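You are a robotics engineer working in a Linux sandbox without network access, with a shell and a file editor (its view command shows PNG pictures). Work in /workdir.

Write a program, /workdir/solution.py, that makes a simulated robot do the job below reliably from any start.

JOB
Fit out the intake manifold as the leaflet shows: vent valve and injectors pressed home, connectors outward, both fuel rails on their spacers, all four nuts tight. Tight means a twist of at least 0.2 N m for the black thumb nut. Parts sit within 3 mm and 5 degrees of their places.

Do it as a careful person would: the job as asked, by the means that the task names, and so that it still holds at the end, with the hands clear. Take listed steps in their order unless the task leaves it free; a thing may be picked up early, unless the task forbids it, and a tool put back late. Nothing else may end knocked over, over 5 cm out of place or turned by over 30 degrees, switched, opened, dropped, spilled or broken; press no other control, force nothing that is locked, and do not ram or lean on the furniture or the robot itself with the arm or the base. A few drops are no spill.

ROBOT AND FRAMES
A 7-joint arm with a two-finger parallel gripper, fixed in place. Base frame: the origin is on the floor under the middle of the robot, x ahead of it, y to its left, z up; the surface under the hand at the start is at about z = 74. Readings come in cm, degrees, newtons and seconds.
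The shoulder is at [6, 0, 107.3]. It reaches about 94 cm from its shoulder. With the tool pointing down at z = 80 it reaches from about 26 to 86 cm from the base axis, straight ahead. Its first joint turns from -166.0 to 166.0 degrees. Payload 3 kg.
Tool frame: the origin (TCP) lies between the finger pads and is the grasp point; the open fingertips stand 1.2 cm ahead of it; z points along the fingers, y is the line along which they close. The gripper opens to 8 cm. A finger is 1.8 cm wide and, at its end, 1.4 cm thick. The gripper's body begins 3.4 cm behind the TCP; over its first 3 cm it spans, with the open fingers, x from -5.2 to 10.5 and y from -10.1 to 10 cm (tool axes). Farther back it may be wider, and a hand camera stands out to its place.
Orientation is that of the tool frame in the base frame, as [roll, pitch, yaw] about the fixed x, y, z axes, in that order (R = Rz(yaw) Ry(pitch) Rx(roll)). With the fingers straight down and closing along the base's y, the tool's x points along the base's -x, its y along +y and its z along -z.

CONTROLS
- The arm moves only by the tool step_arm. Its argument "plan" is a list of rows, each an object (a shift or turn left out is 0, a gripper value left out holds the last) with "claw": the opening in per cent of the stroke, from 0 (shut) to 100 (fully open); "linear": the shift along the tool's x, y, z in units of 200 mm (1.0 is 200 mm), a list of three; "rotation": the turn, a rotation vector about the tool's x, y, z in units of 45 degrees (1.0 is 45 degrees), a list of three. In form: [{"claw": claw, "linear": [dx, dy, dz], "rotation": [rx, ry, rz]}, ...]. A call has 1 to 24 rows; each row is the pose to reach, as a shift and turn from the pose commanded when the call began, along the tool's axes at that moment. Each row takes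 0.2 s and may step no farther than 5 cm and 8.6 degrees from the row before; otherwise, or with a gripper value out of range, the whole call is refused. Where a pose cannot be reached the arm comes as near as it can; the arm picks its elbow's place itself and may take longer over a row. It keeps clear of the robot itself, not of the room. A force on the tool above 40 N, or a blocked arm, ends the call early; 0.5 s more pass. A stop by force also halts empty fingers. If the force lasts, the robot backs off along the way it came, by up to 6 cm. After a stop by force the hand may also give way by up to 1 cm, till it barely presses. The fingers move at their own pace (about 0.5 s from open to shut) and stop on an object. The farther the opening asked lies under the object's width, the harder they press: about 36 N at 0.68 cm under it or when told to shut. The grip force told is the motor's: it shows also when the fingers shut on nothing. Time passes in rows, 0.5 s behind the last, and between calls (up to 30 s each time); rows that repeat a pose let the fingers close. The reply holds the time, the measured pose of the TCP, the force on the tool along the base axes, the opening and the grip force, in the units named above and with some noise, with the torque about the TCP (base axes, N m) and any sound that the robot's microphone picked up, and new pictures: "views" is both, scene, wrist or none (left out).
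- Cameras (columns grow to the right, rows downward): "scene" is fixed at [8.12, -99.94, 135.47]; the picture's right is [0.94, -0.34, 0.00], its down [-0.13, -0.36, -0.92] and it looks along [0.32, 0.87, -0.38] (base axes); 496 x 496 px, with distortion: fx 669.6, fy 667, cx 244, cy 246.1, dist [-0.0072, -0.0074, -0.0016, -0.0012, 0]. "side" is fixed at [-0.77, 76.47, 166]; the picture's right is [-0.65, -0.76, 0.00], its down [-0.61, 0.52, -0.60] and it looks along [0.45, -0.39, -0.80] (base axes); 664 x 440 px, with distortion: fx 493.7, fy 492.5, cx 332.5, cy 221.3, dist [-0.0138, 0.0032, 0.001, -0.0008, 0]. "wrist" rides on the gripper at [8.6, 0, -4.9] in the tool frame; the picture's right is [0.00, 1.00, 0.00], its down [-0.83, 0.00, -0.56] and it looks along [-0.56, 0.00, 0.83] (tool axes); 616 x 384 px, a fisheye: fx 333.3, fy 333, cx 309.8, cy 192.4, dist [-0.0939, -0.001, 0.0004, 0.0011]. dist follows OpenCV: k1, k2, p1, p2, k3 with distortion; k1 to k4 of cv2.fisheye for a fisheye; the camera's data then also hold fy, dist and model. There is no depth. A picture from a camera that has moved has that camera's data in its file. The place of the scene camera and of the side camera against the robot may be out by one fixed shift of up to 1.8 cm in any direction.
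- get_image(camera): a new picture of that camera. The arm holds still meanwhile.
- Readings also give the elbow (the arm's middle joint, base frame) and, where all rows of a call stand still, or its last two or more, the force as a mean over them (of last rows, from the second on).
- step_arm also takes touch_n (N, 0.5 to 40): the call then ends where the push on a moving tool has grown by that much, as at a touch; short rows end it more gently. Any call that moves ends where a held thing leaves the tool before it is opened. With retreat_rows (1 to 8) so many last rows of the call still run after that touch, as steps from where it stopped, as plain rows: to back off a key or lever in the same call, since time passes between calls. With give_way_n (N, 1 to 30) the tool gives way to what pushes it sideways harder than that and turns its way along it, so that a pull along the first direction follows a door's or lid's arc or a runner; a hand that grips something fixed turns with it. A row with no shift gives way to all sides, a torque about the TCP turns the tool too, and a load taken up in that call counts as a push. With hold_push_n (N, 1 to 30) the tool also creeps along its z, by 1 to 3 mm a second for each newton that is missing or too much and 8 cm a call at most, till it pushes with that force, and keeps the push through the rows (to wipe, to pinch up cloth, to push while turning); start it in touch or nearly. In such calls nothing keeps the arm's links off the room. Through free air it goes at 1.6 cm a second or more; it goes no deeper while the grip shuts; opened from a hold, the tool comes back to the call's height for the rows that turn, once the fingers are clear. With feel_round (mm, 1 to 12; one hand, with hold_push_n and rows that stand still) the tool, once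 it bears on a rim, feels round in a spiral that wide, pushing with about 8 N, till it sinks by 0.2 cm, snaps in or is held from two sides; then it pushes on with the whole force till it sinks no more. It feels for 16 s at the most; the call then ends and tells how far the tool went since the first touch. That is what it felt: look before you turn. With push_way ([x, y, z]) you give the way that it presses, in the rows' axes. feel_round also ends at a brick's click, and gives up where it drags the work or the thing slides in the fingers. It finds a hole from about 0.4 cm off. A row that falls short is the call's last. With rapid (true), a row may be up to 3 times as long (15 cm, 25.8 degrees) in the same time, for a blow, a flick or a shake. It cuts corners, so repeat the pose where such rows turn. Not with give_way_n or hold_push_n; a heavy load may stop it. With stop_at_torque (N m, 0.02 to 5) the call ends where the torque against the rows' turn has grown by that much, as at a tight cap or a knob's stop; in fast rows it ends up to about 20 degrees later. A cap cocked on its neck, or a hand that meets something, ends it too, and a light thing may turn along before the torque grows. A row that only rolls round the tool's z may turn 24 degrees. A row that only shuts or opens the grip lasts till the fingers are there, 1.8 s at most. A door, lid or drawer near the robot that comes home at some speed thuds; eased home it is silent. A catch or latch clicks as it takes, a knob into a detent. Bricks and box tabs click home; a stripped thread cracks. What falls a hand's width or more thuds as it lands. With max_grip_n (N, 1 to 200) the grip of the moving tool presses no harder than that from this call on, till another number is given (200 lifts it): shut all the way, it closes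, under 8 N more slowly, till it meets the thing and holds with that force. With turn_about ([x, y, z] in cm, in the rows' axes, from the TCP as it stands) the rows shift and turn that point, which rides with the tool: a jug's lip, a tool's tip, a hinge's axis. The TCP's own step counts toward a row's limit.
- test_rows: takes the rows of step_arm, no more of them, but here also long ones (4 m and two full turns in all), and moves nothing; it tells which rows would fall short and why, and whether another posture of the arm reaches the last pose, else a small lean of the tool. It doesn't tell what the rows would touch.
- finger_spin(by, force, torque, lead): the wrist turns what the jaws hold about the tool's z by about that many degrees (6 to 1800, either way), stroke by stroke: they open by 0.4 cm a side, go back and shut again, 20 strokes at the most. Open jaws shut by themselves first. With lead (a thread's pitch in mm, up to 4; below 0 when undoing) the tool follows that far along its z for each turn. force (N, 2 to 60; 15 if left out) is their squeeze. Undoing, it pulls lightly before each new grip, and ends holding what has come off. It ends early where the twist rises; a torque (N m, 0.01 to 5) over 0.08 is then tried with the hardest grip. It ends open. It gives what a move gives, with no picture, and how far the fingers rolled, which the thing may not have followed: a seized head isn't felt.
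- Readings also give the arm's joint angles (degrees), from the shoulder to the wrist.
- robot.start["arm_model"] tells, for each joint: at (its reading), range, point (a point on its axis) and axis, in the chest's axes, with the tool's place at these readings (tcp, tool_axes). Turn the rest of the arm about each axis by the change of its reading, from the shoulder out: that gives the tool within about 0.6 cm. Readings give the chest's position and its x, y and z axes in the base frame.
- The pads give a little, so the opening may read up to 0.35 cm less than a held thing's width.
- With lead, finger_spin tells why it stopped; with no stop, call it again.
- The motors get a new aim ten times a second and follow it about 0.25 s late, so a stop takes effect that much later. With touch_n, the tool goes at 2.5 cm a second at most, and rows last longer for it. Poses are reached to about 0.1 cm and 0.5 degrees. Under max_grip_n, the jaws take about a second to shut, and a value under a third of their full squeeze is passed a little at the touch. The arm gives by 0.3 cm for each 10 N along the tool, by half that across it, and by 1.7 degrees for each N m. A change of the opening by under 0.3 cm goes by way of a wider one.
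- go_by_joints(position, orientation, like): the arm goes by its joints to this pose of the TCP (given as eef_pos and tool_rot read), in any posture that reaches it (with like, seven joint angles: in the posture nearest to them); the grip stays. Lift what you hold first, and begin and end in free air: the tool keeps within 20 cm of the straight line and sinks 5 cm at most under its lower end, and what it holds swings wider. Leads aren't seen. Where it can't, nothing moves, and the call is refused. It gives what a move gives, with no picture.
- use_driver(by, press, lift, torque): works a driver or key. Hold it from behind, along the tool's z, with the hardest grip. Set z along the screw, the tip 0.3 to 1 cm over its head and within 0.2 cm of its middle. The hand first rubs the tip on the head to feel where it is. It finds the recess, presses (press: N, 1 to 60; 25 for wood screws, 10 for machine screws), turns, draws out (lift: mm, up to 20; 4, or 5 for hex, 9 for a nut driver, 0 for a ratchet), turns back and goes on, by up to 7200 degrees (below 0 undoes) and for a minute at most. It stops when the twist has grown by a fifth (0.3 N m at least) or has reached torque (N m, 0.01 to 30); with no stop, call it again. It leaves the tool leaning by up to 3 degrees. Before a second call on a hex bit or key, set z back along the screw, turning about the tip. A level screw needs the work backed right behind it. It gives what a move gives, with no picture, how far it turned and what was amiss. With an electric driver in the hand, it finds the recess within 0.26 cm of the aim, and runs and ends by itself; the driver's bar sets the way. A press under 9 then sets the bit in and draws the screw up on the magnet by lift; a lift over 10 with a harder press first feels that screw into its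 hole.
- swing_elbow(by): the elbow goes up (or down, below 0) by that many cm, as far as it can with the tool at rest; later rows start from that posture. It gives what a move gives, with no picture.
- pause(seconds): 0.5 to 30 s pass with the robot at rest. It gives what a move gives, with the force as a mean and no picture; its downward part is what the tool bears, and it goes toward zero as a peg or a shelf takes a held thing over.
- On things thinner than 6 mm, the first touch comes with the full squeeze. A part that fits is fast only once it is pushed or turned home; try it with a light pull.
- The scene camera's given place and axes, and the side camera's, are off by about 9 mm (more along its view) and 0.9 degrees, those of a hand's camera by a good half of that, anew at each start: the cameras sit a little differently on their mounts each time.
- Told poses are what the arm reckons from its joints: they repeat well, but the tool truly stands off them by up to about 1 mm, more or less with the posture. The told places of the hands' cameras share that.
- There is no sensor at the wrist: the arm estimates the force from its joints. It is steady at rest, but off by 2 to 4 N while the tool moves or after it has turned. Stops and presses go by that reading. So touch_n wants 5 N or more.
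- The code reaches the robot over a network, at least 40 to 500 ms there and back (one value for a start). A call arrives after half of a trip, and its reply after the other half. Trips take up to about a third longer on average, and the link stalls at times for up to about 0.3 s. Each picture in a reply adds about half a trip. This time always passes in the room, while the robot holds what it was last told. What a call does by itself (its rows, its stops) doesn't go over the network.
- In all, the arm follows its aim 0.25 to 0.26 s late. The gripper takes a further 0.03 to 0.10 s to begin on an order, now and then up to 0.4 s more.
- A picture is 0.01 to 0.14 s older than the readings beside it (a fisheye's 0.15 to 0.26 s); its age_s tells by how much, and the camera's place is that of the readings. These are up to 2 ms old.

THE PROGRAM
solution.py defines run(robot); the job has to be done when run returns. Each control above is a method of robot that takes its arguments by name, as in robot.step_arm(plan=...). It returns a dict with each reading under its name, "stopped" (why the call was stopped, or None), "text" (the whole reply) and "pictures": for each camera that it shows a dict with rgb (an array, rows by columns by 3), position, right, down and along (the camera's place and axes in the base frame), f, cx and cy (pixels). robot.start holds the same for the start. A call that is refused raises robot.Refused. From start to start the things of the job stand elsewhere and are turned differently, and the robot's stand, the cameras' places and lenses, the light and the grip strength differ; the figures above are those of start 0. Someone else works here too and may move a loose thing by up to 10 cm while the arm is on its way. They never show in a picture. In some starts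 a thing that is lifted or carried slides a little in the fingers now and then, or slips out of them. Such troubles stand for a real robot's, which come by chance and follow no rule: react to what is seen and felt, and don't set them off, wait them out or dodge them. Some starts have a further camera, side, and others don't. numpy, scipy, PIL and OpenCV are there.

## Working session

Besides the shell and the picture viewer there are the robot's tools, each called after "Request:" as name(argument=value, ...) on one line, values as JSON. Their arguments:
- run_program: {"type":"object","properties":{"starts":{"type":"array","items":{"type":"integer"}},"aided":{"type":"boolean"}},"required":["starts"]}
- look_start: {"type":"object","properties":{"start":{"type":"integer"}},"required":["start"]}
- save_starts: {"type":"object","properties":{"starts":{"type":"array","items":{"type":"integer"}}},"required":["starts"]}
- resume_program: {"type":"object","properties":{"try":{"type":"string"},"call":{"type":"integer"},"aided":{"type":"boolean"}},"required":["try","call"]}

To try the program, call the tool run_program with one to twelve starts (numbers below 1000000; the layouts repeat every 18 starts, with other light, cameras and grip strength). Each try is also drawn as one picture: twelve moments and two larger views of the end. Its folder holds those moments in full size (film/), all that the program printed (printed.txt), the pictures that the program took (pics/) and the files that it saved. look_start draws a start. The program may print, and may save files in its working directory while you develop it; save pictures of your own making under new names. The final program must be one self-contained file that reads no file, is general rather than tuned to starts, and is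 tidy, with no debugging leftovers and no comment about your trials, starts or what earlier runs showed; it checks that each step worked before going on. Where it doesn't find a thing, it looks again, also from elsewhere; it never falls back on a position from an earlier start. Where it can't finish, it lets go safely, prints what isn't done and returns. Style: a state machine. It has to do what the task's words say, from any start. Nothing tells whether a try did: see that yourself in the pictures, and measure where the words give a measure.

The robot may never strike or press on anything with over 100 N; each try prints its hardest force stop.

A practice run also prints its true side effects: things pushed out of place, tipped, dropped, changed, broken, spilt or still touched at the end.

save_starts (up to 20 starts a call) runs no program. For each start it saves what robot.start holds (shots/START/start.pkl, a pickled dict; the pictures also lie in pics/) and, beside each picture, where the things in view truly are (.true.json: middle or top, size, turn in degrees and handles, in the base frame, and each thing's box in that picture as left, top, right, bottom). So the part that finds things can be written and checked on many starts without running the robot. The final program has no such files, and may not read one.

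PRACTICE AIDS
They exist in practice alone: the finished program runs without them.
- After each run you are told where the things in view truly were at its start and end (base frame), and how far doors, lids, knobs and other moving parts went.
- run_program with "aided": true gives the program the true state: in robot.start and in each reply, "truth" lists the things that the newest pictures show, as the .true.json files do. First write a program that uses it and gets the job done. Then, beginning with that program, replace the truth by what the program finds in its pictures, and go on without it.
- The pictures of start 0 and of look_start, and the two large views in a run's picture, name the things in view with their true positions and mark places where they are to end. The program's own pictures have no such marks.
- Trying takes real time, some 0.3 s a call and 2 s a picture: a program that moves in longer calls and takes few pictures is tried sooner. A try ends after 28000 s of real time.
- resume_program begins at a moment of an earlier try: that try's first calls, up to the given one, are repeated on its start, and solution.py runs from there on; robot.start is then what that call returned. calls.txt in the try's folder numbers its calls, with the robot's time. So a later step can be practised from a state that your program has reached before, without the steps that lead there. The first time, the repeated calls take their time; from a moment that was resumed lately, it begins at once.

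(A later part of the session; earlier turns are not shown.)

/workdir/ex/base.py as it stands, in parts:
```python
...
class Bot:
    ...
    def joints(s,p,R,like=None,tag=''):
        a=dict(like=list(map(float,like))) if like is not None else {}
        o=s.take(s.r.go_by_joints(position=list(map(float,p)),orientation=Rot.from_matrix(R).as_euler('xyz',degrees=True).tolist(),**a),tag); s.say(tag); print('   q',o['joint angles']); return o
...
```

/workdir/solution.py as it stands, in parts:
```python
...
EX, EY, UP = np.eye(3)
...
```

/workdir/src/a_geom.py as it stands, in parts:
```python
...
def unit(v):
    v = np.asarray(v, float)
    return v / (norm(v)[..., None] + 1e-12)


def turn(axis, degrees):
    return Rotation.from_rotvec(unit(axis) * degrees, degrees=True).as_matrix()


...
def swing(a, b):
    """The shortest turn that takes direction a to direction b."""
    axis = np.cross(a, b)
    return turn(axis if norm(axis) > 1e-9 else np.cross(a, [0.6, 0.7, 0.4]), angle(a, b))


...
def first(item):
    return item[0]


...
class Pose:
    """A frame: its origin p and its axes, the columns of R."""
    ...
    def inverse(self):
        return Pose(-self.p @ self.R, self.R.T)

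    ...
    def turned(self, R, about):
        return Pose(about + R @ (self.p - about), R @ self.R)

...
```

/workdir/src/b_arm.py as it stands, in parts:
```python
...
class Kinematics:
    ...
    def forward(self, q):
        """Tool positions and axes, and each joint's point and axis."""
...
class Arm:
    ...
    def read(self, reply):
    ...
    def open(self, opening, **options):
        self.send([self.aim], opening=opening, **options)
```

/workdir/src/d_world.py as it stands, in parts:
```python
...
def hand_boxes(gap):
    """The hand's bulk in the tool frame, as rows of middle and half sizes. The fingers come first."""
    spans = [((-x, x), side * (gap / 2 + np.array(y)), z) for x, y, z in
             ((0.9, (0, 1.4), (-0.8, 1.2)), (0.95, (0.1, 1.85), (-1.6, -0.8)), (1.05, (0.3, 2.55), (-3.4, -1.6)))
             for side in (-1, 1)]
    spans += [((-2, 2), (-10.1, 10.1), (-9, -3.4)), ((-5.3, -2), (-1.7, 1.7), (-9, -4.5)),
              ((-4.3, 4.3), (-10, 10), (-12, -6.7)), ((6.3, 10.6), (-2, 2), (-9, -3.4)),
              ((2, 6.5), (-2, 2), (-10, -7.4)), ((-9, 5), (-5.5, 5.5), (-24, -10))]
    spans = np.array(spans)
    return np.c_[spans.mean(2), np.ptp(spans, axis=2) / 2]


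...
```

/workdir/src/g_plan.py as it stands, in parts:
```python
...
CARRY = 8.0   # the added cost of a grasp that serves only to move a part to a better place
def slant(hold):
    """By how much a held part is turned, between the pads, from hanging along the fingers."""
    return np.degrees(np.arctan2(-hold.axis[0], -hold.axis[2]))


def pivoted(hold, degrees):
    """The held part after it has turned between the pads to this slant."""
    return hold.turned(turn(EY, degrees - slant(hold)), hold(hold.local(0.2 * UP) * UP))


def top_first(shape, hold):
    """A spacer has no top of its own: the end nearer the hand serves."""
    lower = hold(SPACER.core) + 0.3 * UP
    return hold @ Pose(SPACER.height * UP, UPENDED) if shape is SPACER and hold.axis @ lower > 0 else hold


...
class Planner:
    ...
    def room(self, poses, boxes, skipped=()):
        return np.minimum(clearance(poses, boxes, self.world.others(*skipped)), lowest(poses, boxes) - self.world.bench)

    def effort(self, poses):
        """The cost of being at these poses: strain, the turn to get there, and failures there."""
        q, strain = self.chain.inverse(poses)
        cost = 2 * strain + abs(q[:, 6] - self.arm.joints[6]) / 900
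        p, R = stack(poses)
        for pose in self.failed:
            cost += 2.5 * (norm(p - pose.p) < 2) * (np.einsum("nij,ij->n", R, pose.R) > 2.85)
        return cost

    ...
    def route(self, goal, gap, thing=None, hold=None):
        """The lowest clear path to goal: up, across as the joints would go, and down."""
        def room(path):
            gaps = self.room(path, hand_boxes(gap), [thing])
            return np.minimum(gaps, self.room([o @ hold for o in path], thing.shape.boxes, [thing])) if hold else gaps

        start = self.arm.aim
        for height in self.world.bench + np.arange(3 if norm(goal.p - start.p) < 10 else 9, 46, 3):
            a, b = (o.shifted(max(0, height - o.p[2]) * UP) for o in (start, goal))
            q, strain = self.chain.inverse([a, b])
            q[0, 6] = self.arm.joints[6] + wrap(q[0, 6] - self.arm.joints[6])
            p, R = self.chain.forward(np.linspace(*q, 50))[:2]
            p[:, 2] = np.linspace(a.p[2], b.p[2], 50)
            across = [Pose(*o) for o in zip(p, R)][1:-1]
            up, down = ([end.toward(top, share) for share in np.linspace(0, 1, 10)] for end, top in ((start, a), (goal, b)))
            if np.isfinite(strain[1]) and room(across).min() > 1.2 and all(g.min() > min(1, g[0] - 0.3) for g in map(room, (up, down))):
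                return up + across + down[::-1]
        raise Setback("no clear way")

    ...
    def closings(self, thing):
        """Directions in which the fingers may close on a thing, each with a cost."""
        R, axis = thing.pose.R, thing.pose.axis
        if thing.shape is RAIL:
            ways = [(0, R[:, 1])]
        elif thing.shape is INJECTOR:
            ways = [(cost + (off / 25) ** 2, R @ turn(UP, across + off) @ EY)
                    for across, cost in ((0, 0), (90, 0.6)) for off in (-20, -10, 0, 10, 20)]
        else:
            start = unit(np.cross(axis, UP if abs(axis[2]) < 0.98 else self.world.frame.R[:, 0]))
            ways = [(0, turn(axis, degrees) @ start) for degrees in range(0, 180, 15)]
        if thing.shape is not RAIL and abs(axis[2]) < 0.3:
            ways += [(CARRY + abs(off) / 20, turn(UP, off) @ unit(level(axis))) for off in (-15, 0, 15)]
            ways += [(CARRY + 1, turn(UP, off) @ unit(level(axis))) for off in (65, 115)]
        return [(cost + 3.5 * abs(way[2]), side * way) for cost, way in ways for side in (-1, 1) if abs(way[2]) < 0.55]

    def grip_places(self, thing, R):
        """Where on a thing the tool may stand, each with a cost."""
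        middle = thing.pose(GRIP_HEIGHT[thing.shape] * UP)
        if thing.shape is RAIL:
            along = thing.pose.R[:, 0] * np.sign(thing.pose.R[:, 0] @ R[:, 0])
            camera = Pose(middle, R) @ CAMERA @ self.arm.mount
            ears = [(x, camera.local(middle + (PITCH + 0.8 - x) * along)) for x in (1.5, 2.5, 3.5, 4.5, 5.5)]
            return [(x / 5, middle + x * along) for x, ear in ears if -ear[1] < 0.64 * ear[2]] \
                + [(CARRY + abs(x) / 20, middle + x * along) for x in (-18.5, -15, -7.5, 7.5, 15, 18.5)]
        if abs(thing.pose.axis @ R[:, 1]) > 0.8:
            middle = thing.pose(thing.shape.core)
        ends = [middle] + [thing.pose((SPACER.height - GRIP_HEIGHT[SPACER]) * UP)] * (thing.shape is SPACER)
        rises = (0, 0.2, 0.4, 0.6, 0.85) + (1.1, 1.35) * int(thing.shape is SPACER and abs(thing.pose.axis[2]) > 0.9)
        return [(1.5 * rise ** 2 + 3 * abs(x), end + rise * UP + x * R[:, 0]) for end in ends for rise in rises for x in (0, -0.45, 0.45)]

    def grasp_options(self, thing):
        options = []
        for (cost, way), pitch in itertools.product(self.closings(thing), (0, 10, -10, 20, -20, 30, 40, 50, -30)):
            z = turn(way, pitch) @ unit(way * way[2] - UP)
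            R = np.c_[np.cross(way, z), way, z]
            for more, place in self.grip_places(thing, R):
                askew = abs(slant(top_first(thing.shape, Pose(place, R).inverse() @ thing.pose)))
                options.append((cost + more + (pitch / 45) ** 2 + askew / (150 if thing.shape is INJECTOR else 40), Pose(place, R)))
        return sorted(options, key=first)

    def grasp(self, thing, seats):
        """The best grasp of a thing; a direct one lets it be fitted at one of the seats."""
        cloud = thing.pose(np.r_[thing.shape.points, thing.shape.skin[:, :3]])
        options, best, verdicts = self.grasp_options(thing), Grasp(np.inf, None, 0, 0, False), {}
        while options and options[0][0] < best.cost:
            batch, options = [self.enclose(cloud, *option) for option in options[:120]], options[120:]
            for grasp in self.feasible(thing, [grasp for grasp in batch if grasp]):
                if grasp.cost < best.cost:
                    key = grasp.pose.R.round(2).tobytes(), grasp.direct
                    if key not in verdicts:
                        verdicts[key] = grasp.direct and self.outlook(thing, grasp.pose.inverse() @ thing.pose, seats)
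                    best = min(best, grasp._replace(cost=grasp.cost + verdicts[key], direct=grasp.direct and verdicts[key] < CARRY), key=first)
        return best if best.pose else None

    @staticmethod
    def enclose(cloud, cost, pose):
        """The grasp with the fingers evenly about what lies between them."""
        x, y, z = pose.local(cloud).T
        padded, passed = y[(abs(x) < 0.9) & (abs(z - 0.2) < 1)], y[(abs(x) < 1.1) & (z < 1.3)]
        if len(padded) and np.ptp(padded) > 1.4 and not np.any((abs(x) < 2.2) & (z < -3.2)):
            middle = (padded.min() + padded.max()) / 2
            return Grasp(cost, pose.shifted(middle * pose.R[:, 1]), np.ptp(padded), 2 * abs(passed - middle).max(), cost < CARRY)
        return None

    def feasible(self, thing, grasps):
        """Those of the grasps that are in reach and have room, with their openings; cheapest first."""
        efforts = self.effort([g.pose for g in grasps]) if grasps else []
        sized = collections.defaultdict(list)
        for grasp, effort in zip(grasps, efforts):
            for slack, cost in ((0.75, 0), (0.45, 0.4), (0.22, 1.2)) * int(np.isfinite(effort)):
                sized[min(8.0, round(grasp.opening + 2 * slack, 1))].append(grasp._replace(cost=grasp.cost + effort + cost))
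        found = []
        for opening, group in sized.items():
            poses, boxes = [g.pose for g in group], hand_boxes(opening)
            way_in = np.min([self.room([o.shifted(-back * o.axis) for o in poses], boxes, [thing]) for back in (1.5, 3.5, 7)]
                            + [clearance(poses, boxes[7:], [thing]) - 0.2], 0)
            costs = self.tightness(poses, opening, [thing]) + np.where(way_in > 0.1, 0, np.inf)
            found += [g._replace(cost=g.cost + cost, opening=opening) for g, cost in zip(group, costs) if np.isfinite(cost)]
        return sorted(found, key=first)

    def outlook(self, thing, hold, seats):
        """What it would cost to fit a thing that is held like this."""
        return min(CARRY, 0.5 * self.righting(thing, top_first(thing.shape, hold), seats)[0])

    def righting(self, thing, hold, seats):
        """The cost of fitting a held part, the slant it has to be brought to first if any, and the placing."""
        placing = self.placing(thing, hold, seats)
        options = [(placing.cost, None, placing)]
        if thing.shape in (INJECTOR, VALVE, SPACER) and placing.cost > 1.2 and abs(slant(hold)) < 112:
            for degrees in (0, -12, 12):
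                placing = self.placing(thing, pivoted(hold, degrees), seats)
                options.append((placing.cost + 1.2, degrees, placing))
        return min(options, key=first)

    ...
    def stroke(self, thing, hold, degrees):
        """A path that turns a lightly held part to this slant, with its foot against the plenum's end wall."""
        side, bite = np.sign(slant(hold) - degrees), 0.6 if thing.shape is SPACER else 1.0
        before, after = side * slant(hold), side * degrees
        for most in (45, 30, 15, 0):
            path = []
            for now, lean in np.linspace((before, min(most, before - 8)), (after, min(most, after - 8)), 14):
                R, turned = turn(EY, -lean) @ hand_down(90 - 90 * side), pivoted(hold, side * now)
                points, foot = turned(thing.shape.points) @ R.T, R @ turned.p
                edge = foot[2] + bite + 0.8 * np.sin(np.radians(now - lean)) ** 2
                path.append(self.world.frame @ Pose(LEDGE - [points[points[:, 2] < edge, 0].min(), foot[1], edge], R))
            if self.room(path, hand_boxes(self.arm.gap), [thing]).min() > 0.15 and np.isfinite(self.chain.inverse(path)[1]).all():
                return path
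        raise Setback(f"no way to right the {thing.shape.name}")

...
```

```bash
cd /workdir && python3 - <<'E'
s=open('src/d_world.py').read()
s=s.replace("((2, 6.5), (-2, 2), (-10, -7.4)), ((-9, 5), (-5.5, 5.5), (-24, -10))]","((2, 6.5), (-2, 2), (-10, -7.4)), ((-4.6, 4.6), (-4.6, 4.6), (-27, -10)),\n              ((-9, -4), (-3.5, 3.5), (-15.5, -11.5))]")
open('src/d_world.py','w').write(s)
s=open('src/g_plan.py').read()
s=s.replace('''    def effort(self, poses):''','''    def arm_room(self, q):
        """The gap between the wrist with the forearm and the things, in these postures."""
        _, _, points, axes = self.chain.forward(q)
        along = unit(points[:, 3] - points[:, 5])
        side = unit(np.cross(axes[:, 5], along))
        poses = [Pose(p, np.c_[x, np.cross(z, x), z]) for p, x, z in zip(points[:, 5], side, along)]
        return self.room(poses, np.array([[0, 0, 13, 5, 12, 17.5]]))

    def effort(self, poses):''')
s=s.replace("cost = 2 * strain + abs(q[:, 6] - self.arm.joints[6]) / 900","cost = np.where(self.arm_room(q) > 0.5, 2 * strain + abs(q[:, 6] - self.arm.joints[6]) / 900, np.inf)")
s=s.replace('''            if np.isfinite(strain[1]) and room(across).min() > 1.2 and all(g.min() > min(1, g[0] - 0.3) for g in map(room, (up, down))):''',
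'''            if (np.isfinite(strain[1]) and room(across).min() > 1.2 and self.arm_room(np.linspace(*q, 20)).min() > 0.5
                    and all(gaps.min() > min(0.5, gaps[0] - 0.3) for gaps in map(room, (up, down)))):''')
s=s.replace("ways = [(0, R[:, 1])]","ways = [(0, turn(R[:, 0], roll) @ R[:, 1]) for roll in (0, -7, 7, -14, 14, -21, 21)]")
s=s.replace('''        return [(1.5 * rise ** 2 + 3 * abs(x), end + rise * UP + x * R[:, 0]) for end in ends for rise in rises for x in (0, -0.45, 0.45)]''',
'''        return [(1.5 * rise ** 2 + 3 * abs(x), end + rise * UP + x * R[:, 0])
                for end in ends for rise in rises for x in ((0, -0.45, 0.45) if thing.shape.round else (0,))]''')
s=s.replace('''                askew = abs(slant(top_first(thing.shape, Pose(place, R).inverse() @ thing.pose)))
                options.append((cost + more + (pitch / 45) ** 2 + askew / (150 if thing.shape is INJECTOR else 40), Pose(place, R)))''',
'''                askew = slant(top_first(thing.shape, Pose(place, R).inverse() @ thing.pose))
                more += (bluntness(askew) / 70) ** 2 if thing.shape is INJECTOR else abs(askew) / 40
                options.append((cost + more + (pitch / 45) ** 2, Pose(place, R), max(cost, more) < CARRY))''')
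s=s.replace("def enclose(cloud, cost, pose):","def enclose(cloud, cost, pose, direct):").replace("2 * abs(passed - middle).max(), cost < CARRY)","2 * abs(passed - middle).max(), direct)")
s=s.replace('''def pivoted(hold''','''def bluntness(degrees):
    """The least angle at which a part of this slant meets a wall: the hand leans far only with its camera up."""
    return max(0, degrees - 10, -degrees - 45)


def pivoted(hold''')
s=s.replace("abs(slant(hold)) < 112","bluntness(slant(hold)) < 66").replace("for most in (45, 30, 15, 0):","for most in (45, 30, 20, 10, 0):")
a=s.index("    def feasible("); b=s.index("        found = []\n        for opening")
s=s[:a]+'''    def feasible(self, thing, grasps, limit):
        """Those of the grasps that are in reach and have room, with their openings; cheapest first."""
        if grasps:
            gaps = self.room([g.pose for g in grasps], hand_boxes(min(g.opening for g in grasps) + 0.4), [thing])
            grasps = [g for g, gap in zip(grasps, gaps) if gap > 0.1]
        efforts = self.effort([g.pose for g in grasps]) if grasps else []
        sized = collections.defaultdict(list)
        for (grasp, effort), (slack, cost) in itertools.product(zip(grasps, efforts), ((0.75, 0), (0.45, 0.4), (0.22, 1.2))):
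            if grasp.cost + effort + cost < limit:
                sized[min(8.0, round(grasp.opening + 2 * slack, 1))].append(grasp._replace(cost=grasp.cost + effort + cost))
'''+s[b:]
s=s.replace("[grasp for grasp in batch if grasp]):","[grasp for grasp in batch if grasp], best.cost):")
s=s.replace("while options and options[0][0] < best.cost:","while options and options[0][0] < best.cost - 0.15 * (best.cost % CARRY if best.pose else 0):")
s=s.replace('''        return min(CARRY, 0.5 * self.righting(''','''        if thing.shape is RAIL:
            hold = hold.turned(swing(hold.R[:, 1], EY * np.sign(hold.R[1, 1])), np.zeros(3))
        return min(CARRY, 0.5 * self.righting(''')
open('src/g_plan.py','w').write(s)
E
python3 t2.py 0;  (python3 t2.py 1 2 3 4 5 6 > tmp/o1 2>&1 &  python3 t2.py 7 8 9 10 11 12 14 > tmp/o2 2>&1; wait); cat tmp/o1 tmp/o2 | cut -c1-150 | grep -v "injector.* c2\.[0-9] h"
```

```text
start 0
  vent valve [27. 29.] r73 t0 0.2s c0.1 h180 p0 r0 z2.7 w2.0/3.5 True | slant 0->None c0.0 [6. 0.] h98 p0 r0
  injector [ -5. -17.] r39 t90 0.2s c4.0 h-70 p19 r0 z1.7 w3.7/5.2 True | slant -110->0 c1.2 [-17. -10.] h169 p0 r0 stroke h179 p29 r0
  injector [-16. -18.] r48 t89 0.1s c1.6 h98 p-9 r0 z1.5 w3.7/5.2 True | slant -79->-12 c1.4 [17. 10.] h-9 p12 r0 stroke h179 p44 r0
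  injector [-22. -16.] r54 t90 0.3s c10.7 h-79 p29 r0 z1.7 w3.7/5.2 False
  injector [-33. -17.] r63 t89 0.3s c3.1 h179 p-9 r0 z1.5 w3.7/4.6 True | slant -79->12 c2.4 [ 17. -10.] h169 p-11 r0 stroke h179 p44 r0
  injector [ 0. 18.] r67 t89 0.4s c13.9 h-109 p0 r0 z1.5 w3.9/4.4 False
  injector [-26.  13.] r76 t90 0.2s c9.8 h-88 p0 r0 z1.5 w4.0/5.7 False
  injector [-45.  -4.] r80 t90 0.2s c2.8 h-59 p9 r0 z1.5 w3.7/5.2 True | slant -100->-12 c2.7 [-6. 10.] h-9 p12 r0 stroke h179 p44 r0
  injector [-46.   6.] r86 t88 0.2s c10.0 h-74 p39 r0 z1.7 w6.6/8.0 False
  spacer [ 40. -18.] r30 t0 0.4s c0.8 h-59 p9 r0 z2.4 w1.6/3.1 True | slant -10->None c0.1 [-11.   8.] h114 p10 r0
  spacer [22.  3.] r47 t0 0.8s c2.5 h0 p39 r0 z2.6 w1.6/3.1 True | slant -40->0 c1.2 [-11.  -8.] h121 p0 r0 stroke h179 p32 r0
  spacer [24. 10.] r54 t0 0.3s c0.2 h-165 p0 r0 z2.4 w1.6/3.1 True | slant 0->None c0.0 [11.  8.] h92 p0 r0
  spacer [27. 15.] r59 t0 0.6s c0.3 h60 p0 r0 z2.4 w1.6/3.1 True | slant 0->None c0.4 [11. -8.] h95 p0 r0
  fuel rail [24. 22.] r67 t0 0.3s c1.2 h178 p0 r0 z1.9 w2.1/3.6 True | slant 0->None c0.4 [  0. -10.] h179 p0 r0
  fuel rail [-24.  22.] r82 t0 0.3s NONE
  nut [ 10. -17.] r31 t0 1.1s c4.2 h-119 p49 r0 z1.8 w2.6/4.1 True | slant -50->None c2.1 [11. -8.] h88 p50 r0
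  nut [30.  4.] r49 t0 0.3s c0.1 h180 p0 r0 z2.6 w2.6/4.1 True | slant 0->None c0.0 [11.  8.] h96 p0 r0
  nut [49.  8.] r58 t0 0.4s c0.0 h60 p0 r0 z1.8 w2.6/4.1 True | slant 0->None c0.0 [-11.   8.] h113 p0 r0
  nut [38. 15.] r61 t0 0.4s c0.0 h59 p0 r0 z1.8 w2.6/4.1 True | slant 0->None c0.0 [-11.  -8.] h119 p0 r0
  total 8 s
start 1
  injector [-16. -15.] r40 t90 0.3s c13.8 h74 p-9 r0 z1.5 w6.6/7.0 False
  injector [-39.   1.] r67 t90 0.1s c9.4 h-170 p0 r0 z1.3 w6.6/8.0 False
  injector [-27.  29.] r86 t89 0.2s NONE
  spacer [30. 10.] r67 t89 0.7s c3.6 h-169 p0 r0 z1.4 w1.6/3.1 True | slant -89->0 c1.2 [11. -8.] h60 p0 r0 stroke h179 p29 r0
  fuel rail [-23.  21.] r77 t0 0.1s c2.3 h0 p9 r0 z1.9 w2.1/3.6 True | slant -9->None c0.3 [  0. -10.] h0 p9 r0
  nut [ -3. -17.] r35 t0 0.5s c2.2 h90 p-9 r0 z1.8 w2.6/4.1 True | slant 10->None c0.1 [-11.   8.] h91 p-10 r0
  total 8 s
start 2
  injector [-40. -11.] r51 t89 0.2s c8.4 h176 p0 r0 z1.5 w6.6/8.0 False
  spacer [2. 6.] r65 t0 2.1s NONE
  fuel rail [23. 22.] r88 t0 0.3s NONE
  nut [33. 13.] r85 t0 1.5s c6.4 h-74 p39 r0 z2.2 w2.6/4.1 True | slant -40->None c1.3 [11.  8.] h-65 p40 r0
  total 10 s
start 3
  injector [-40. -10.] r41 t90 0.1s c9.5 h163 p-9 r0 z1.5 w6.6/8.0 False
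  injector [-11.  14.] r61 t90 0.3s c12.0 h-93 p-19 r0 z1.7 w6.6/8.0 False
  fuel rail [22. 21.] r80 t0 0.3s NONE
  nut [ 6. 16.] r67 t0 0.9s c5.3 h-90 p-29 r0 z3.0 w2.5/4.1 True | slant 29->None c0.7 [-11.   8.] h119 p-29 r0
  nut [13. 16.] r70 t0 0.3s c1.6 h-104 p-19 r0 z2.1 w2.6/4.1 True | slant 20->None c0.3 [11.  8.] h130 p-20 r0
  nut [23. 15.] r75 t0 0.9s c2.4 h-164 p-9 r0 z1.8 w2.6/4.1 True | slant 10->None c0.2 [-11.  -8.] h-108 p-10 r0
  total 8 s
start 4
  injector [-17. -18.] r35 t89 0.2s c8.8 h85 p0 r0 z1.5 w6.6/8.0 False
  injector [ -6. -15.] r36 t90 0.3s c13.2 h86 p0 r0 z1.9 w6.6/8.0 False
  injector [-24.  -7.] r48 t89 0.2s NONE
  injector [-26.  11.] r65 t89 0.3s c12.3 h-66 p0 r0 z1.5 w4.0/4.9 False
  injector [-34.  27.] r83 t89 0.3s c6.4 h-126 p9 r-10 z2.1 w3.7/4.1 True | slant -99->0 c1.3 [-17.  10.] h-160 p0 r0 stroke h179 p44 r0
  fuel rail [25. 22.] r79 t0 0.2s c1.8 h-179 p9 r-6 z1.9 w2.2/3.9 True | slant -9->None c0.6 [  0. -10.] h179 p9 r-6
  total 6 s
start 5
  vent valve [48.  9.] r85 t0 0.7s c1.9 h30 p-29 r0 z2.7 w2.0/3.5 True | slant 29->None c1.0 [6. 0.] h98 p-29 r0
  injector [ -7. -15.] r37 t90 0.2s c12.3 h93 p-9 r0 z1.6 w6.6/8.0 False
  injector [-43.  -6.] r55 t90 0.2s c10.0 h79 p0 r0 z1.3 w6.6/7.5 False
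  injector [-30.  11.] r65 t89 0.3s c10.0 h77 p9 r0 z1.5 w6.6/7.0 False
  injector [-25.  14.] r66 t90 0.2s c3.2 h-162 p19 r0 z1.7 w3.7/5.2 True | slant -110->0 c2.6 [-17.  10.] h-9 p0 r0 stroke h179 p29 r0
  spacer [23. -1.] r61 t90 0.8s c6.7 h0 p39 r0 z1.6 w1.6/3.1 True | slant 50->0 c1.2 [11.  8.] h0 p0 r0 stroke h0 p-19 r0
  nut [44. 14.] r86 t0 0.7s c2.2 h-135 p29 r0 z1.8 w2.6/4.1 True | slant -30->None c0.8 [-11.  -8.] h75 p30 r0
  total 8 s
start 6
  injector [-13. -15.] r33 t90 0.2s NONE
  injector [-23.  -8.] r45 t58 0.1s NONE
  injector [-6. 16.] r54 t89 0.2s NONE
  injector [-43.   5.] r70 t89 0.4s c3.0 h37 p9 r0 z1.5 w3.7/5.2 True | slant -99->-12 c3.3 [ 6. 10.] h-9 p12 r0 stroke h179 p44 r0
  injector [-42.  14.] r74 t90 0.6s c8.8 h105 p-9 r0 z1.5 w3.7/5.2 False
  spacer [ 8. 15.] r49 t0 2.4s c4.5 h-90 p-29 r0 z3.5 w1.6/3.1 True | slant 29->None c1.0 [11.  8.] h-167 p-29 r0
  spacer [ 3. 14.] r50 t0 2.4s c5.5 h-90 p-29 r0 z3.7 w1.6/3.1 True | slant 29->None c1.0 [-11.  -8.] h-86 p-29 r0
  spacer [35. 14.] r53 t0 13.5s c1.4 h-60 p19 r0 z2.4 w1.6/3.1 True | slant -19->None c1.4 [11. -8.] h100 p19 r0
  fuel rail [-23.  22.] r68 t0 0.2s c8.5 h178 p0 r0 z1.9 w2.1/3.6 False
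  nut [ 20. -18.] r18 t0 1.1s c4.8 h-14 p49 r0 z1.8 w2.6/4.1 True | slant -50->None c2.1 [-11.   8.] h80 p50 r0
  nut [28. -4.] r33 t0 1.2s c1.9 h0 p19 r0 z2.8 w2.6/4.1 True | slant -19->None c1.4 [11. -8.] h87 p19 r0
  total 27 s
start 7
  injector [-13. -16.] r44 t90 0.2s NONE
  injector [-17. -16.] r47 t89 0.3s c13.4 h-118 p49 r0 z1.9 w6.6/8.0 False
  injector [-22.   7.] r68 t58 0.1s NONE
  injector [-39.   1.] r74 t89 0.1s c8.4 h-178 p0 r0 z1.5 w6.6/8.0 False
  spacer [31. 30.] r83 t0 0.7s c2.0 h104 p-19 r0 z3.0 w1.6/3.1 True | slant 19->None c0.5 [11. -8.] h56 p-19 r0
  fuel rail [-25.  19.] r80 t0 0.2s c2.0 h168 p9 r0 z1.9 w2.1/3.6 True | slant -10->None c0.2 [ 0. 10.] h0 p10 r0
  nut [ 16. -16.] r35 t0 0.9s c3.0 h120 p-19 r0 z1.9 w2.6/4.1 True | slant 19->None c0.3 [-11.  -8.] h88 p-19 r0
  nut [  2. -16.] r37 t0 0.6s c2.6 h90 p-9 r0 z2.0 w2.6/4.1 True | slant 10->None c0.1 [-11.   8.] h62 p-10 r0
  total 7 s
start 8
  injector [-12. -15.] r33 t90 0.2s c12.0 h103 p-19 r0 z1.7 w6.6/8.0 False
  injector [-25.  12.] r58 t88 0.2s c10.4 h176 p19 r0 z1.6 w6.6/8.0 False
  injector [-14.  15.] r61 t89 0.3s NONE
  injector [-36.  14.] r62 t89 0.3s c4.5 h139 p19 r0 z1.9 w3.7/5.2 True | slant 69->0 c3.0 [ 6. 10.] h170 p0 r0 stroke h0 p-19 r0
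  spacer [-1. 14.] r64 t0 0.8s c2.1 h90 p29 r0 z2.8 w1.6/3.1 True | slant -29->None c0.7 [11.  8.] h-39 p29 r0
  spacer [20. 15.] r74 t0 2.1s c4.6 h104 p19 r0 z2.2 w1.6/2.5 True | slant -20->None c0.3 [11. -8.] h-51 p20 r0
  fuel rail [23. 20.] r80 t0 0.1s c2.7 h-179 p9 r-7 z1.9 w2.2/3.9 True | slant -9->None c0.6 [  0. -10.] h179 p9 r-6
  nut [24. -8.] r59 t0 0.5s c1.8 h-29 p29 r0 z2.6 w2.6/4.1 True | slant -30->None c0.8 [11. -8.] h-90 p30 r0
  nut [51. -3.] r84 t0 0.6s c1.9 h30 p-19 r0 z1.8 w2.6/4.1 True | slant 20->None c0.6 [-11.  -8.] h-103 p-20 r0
  total 9 s
start 9
  injector [-17. -18.] r35 t89 0.2s c4.6 h-49 p0 r10 z2.0 w3.7/4.6 True | slant -89->0 c1.2 [17. 10.] h-19 p0 r0 stroke h179 p44 r0
  injector [-31. -17.] r42 t89 0.4s c5.1 h-159 p0 r0 z1.5 w3.7/4.1 True | slant -89->-12 c1.5 [-17. -10.] h169 p12 r0 stroke h179 p44 r0
  injector [-15.  15.] r67 t90 0.3s c15.9 h-82 p-19 r0 z1.7 w6.6/7.0 False
  injector [-31.  29.] r83 t90 0.2s c11.4 h-107 p29 r0 z1.7 w6.6/8.0 False
  spacer [ 3. 14.] r66 t0 2.5s c6.9 h-90 p-29 r0 z3.7 w1.6/3.1 True | slant 29->None c0.7 [11.  8.] h31 p-29 r0
  nut [ 16. -17.] r41 t0 0.9s c2.4 h119 p-29 r0 z2.5 w2.6/4.1 True | slant 30->None c0.8 [11.  8.] h30 p-30 r0
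  total 10 s
start 10
  injector [-27. -18.] r32 t90 0.4s c3.6 h175 p-19 r0 z1.6 w3.7/4.1 True | slant -70->0 c1.3 [17. 10.] h-9 p0 r0 stroke h179 p44 r0
  injector [-22. -15.] r34 t90 0.4s c11.0 h88 p0 r0 z1.5 w6.6/8.0 False
  injector [-36. -15.] r37 t89 0.2s c8.5 h78 p9 r0 z1.5 w6.6/8.0 False
  injector [-24.  10.] r60 t89 0.2s NONE
  injector [-28.  33.] r83 t89 0.3s c13.2 h-124 p49 r0 z1.9 w6.6/8.0 False
  spacer [21.  3.] r67 t0 1.9s c5.2 h0 p29 r0 z3.0 w1.6/3.1 True | slant -30->None c0.7 [11.  8.] h45 p30 r0
  spacer [51.  0.] r87 t0 1.6s c3.2 h-150 p29 r0 z2.6 w1.6/3.1 True | slant -29->None c0.7 [-11.  -8.] h51 p29 r0
  fuel rail [28. 20.] r85 t0 0.3s NONE
  nut [26. 12.] r78 t0 0.5s c1.7 h165 p-9 r0 z2.2 w2.6/4.1 True | slant 9->None c0.1 [11.  8.] h55 p-9 r0
  nut [39. 10.] r84 t0 1.1s c2.8 h60 p-19 r0 z2.7 w2.6/4.1 True | slant 19->None c0.5 [-11.  -8.] h176 p-19 r0
  total 11 s
start 11
  injector [-10. -15.] r43 t89 0.3s c10.7 h114 p-9 r0 z1.5 w6.6/7.5 False
  injector [-23.  -3.] r60 t0 0.2s NONE
  injector [-28.  12.] r75 t89 0.2s c9.5 h97 p0 r0 z1.5 w6.6/8.0 False
  injector [-43.   7.] r82 t90 0.2s c3.6 h156 p-9 r0 z1.6 w3.7/5.2 True | slant -80->-12 c3.6 [ 6. 10.] h-9 p12 r0 stroke h179 p44 r0
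  spacer [  7. -16.] r33 t0 1.8s c3.4 h-120 p29 r0 z2.4 w1.6/2.5 True | slant -30->None c0.7 [11.  8.] h-128 p30 r0
  spacer [22.  3.] r49 t0 1.7s c4.4 h0 p29 r0 z3.0 w1.6/3.1 True | slant -29->None c0.8 [11. -8.] h170 p29 r0
  fuel rail [-26.  22.] r82 t0 0.3s NONE
  total 11 s
start 12
  injector [-17. -19.] r31 t89 0.3s c4.7 h-85 p9 r10 z2.1 w3.7/4.6 True | slant -99->0 c1.2 [17. 10.] h-19 p0 r0 stroke h179 p44 r0
  injector [-13. -12.] r36 t24 0.4s c6.5 h94 p-9 r3 z4.1 w1.9/3.4 True | slant 33->0 c1.3 [-17.  10.] h99 p0 r0 stroke h0 p-25 r0
  injector [-23. -15.] r38 t89 0.2s c9.8 h103 p0 r0 z1.5 w6.6/8.0 False
  injector [-14.  17.] r65 t66 0.2s c4.4 h-86 p0 r-16 z2.5 w3.7/5.2 True | slant -64->12 c2.2 [  6. -10.] h159 p-11 r0 stroke h179 p44 r0
  fuel rail [-22.  22.] r72 t0 0.2s c1.9 h-2 p9 r0 z1.9 w2.1/3.6 True | slant -9->None c0.3 [ 0. 10.] h-179 p9 r0
  nut [  3. -18.] r29 t0 0.5s c2.2 h104 p-19 r0 z2.0 w2.6/4.1 True | slant 19->None c0.3 [-11.   8.] h47 p-19 r0
  total 8 s
start 14
  injector [-11. -16.] r30 t89 0.3s c11.1 h-65 p29 r0 z1.7 w3.7/5.2 False
  injector [-22. -15.] r31 t89 0.3s c12.1 h-109 p19 r0 z1.6 w3.9/4.8 False
  injector [-30. -17.] r32 t89 0.3s c3.8 h-163 p9 r0 z1.5 w3.7/4.1 True | slant -99->0 c1.3 [17. 10.] h-9 p0 r0 stroke h179 p44 r0
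  injector [-28.  13.] r60 t89 0.2s c9.1 h77 p19 r0 z1.7 w6.6/8.0 False
  spacer [22. -2.] r59 t0 1.1s c3.0 h0 p39 r0 z2.6 w1.6/2.5 True | slant -40->0 c1.2 [11. -8.] h54 p0 r0 stroke h179 p32 r0
  spacer [21.  2.] r61 t0 1.9s NONE
  fuel rail [24. 22.] r80 t0 0.2s c2.1 h178 p9 r-7 z1.9 w2.2/3.9 True | slant -10->None c0.8 [  0. -10.] h179 p9 r-6
  nut [  8. -17.] r38 t0 0.5s c2.0 h105 p-19 r0 z2.2 w2.6/4.1 True | slant 20->None c0.3 [-11.   8.] h79 p-20 r0
  nut [20. 16.] r72 t0 0.9s c3.1 h-134 p-19 r0 z1.9 w2.6/4.1 True | slant 20->None c0.4 [11.  8.] h68 p-20 r0
  total 11 s
```

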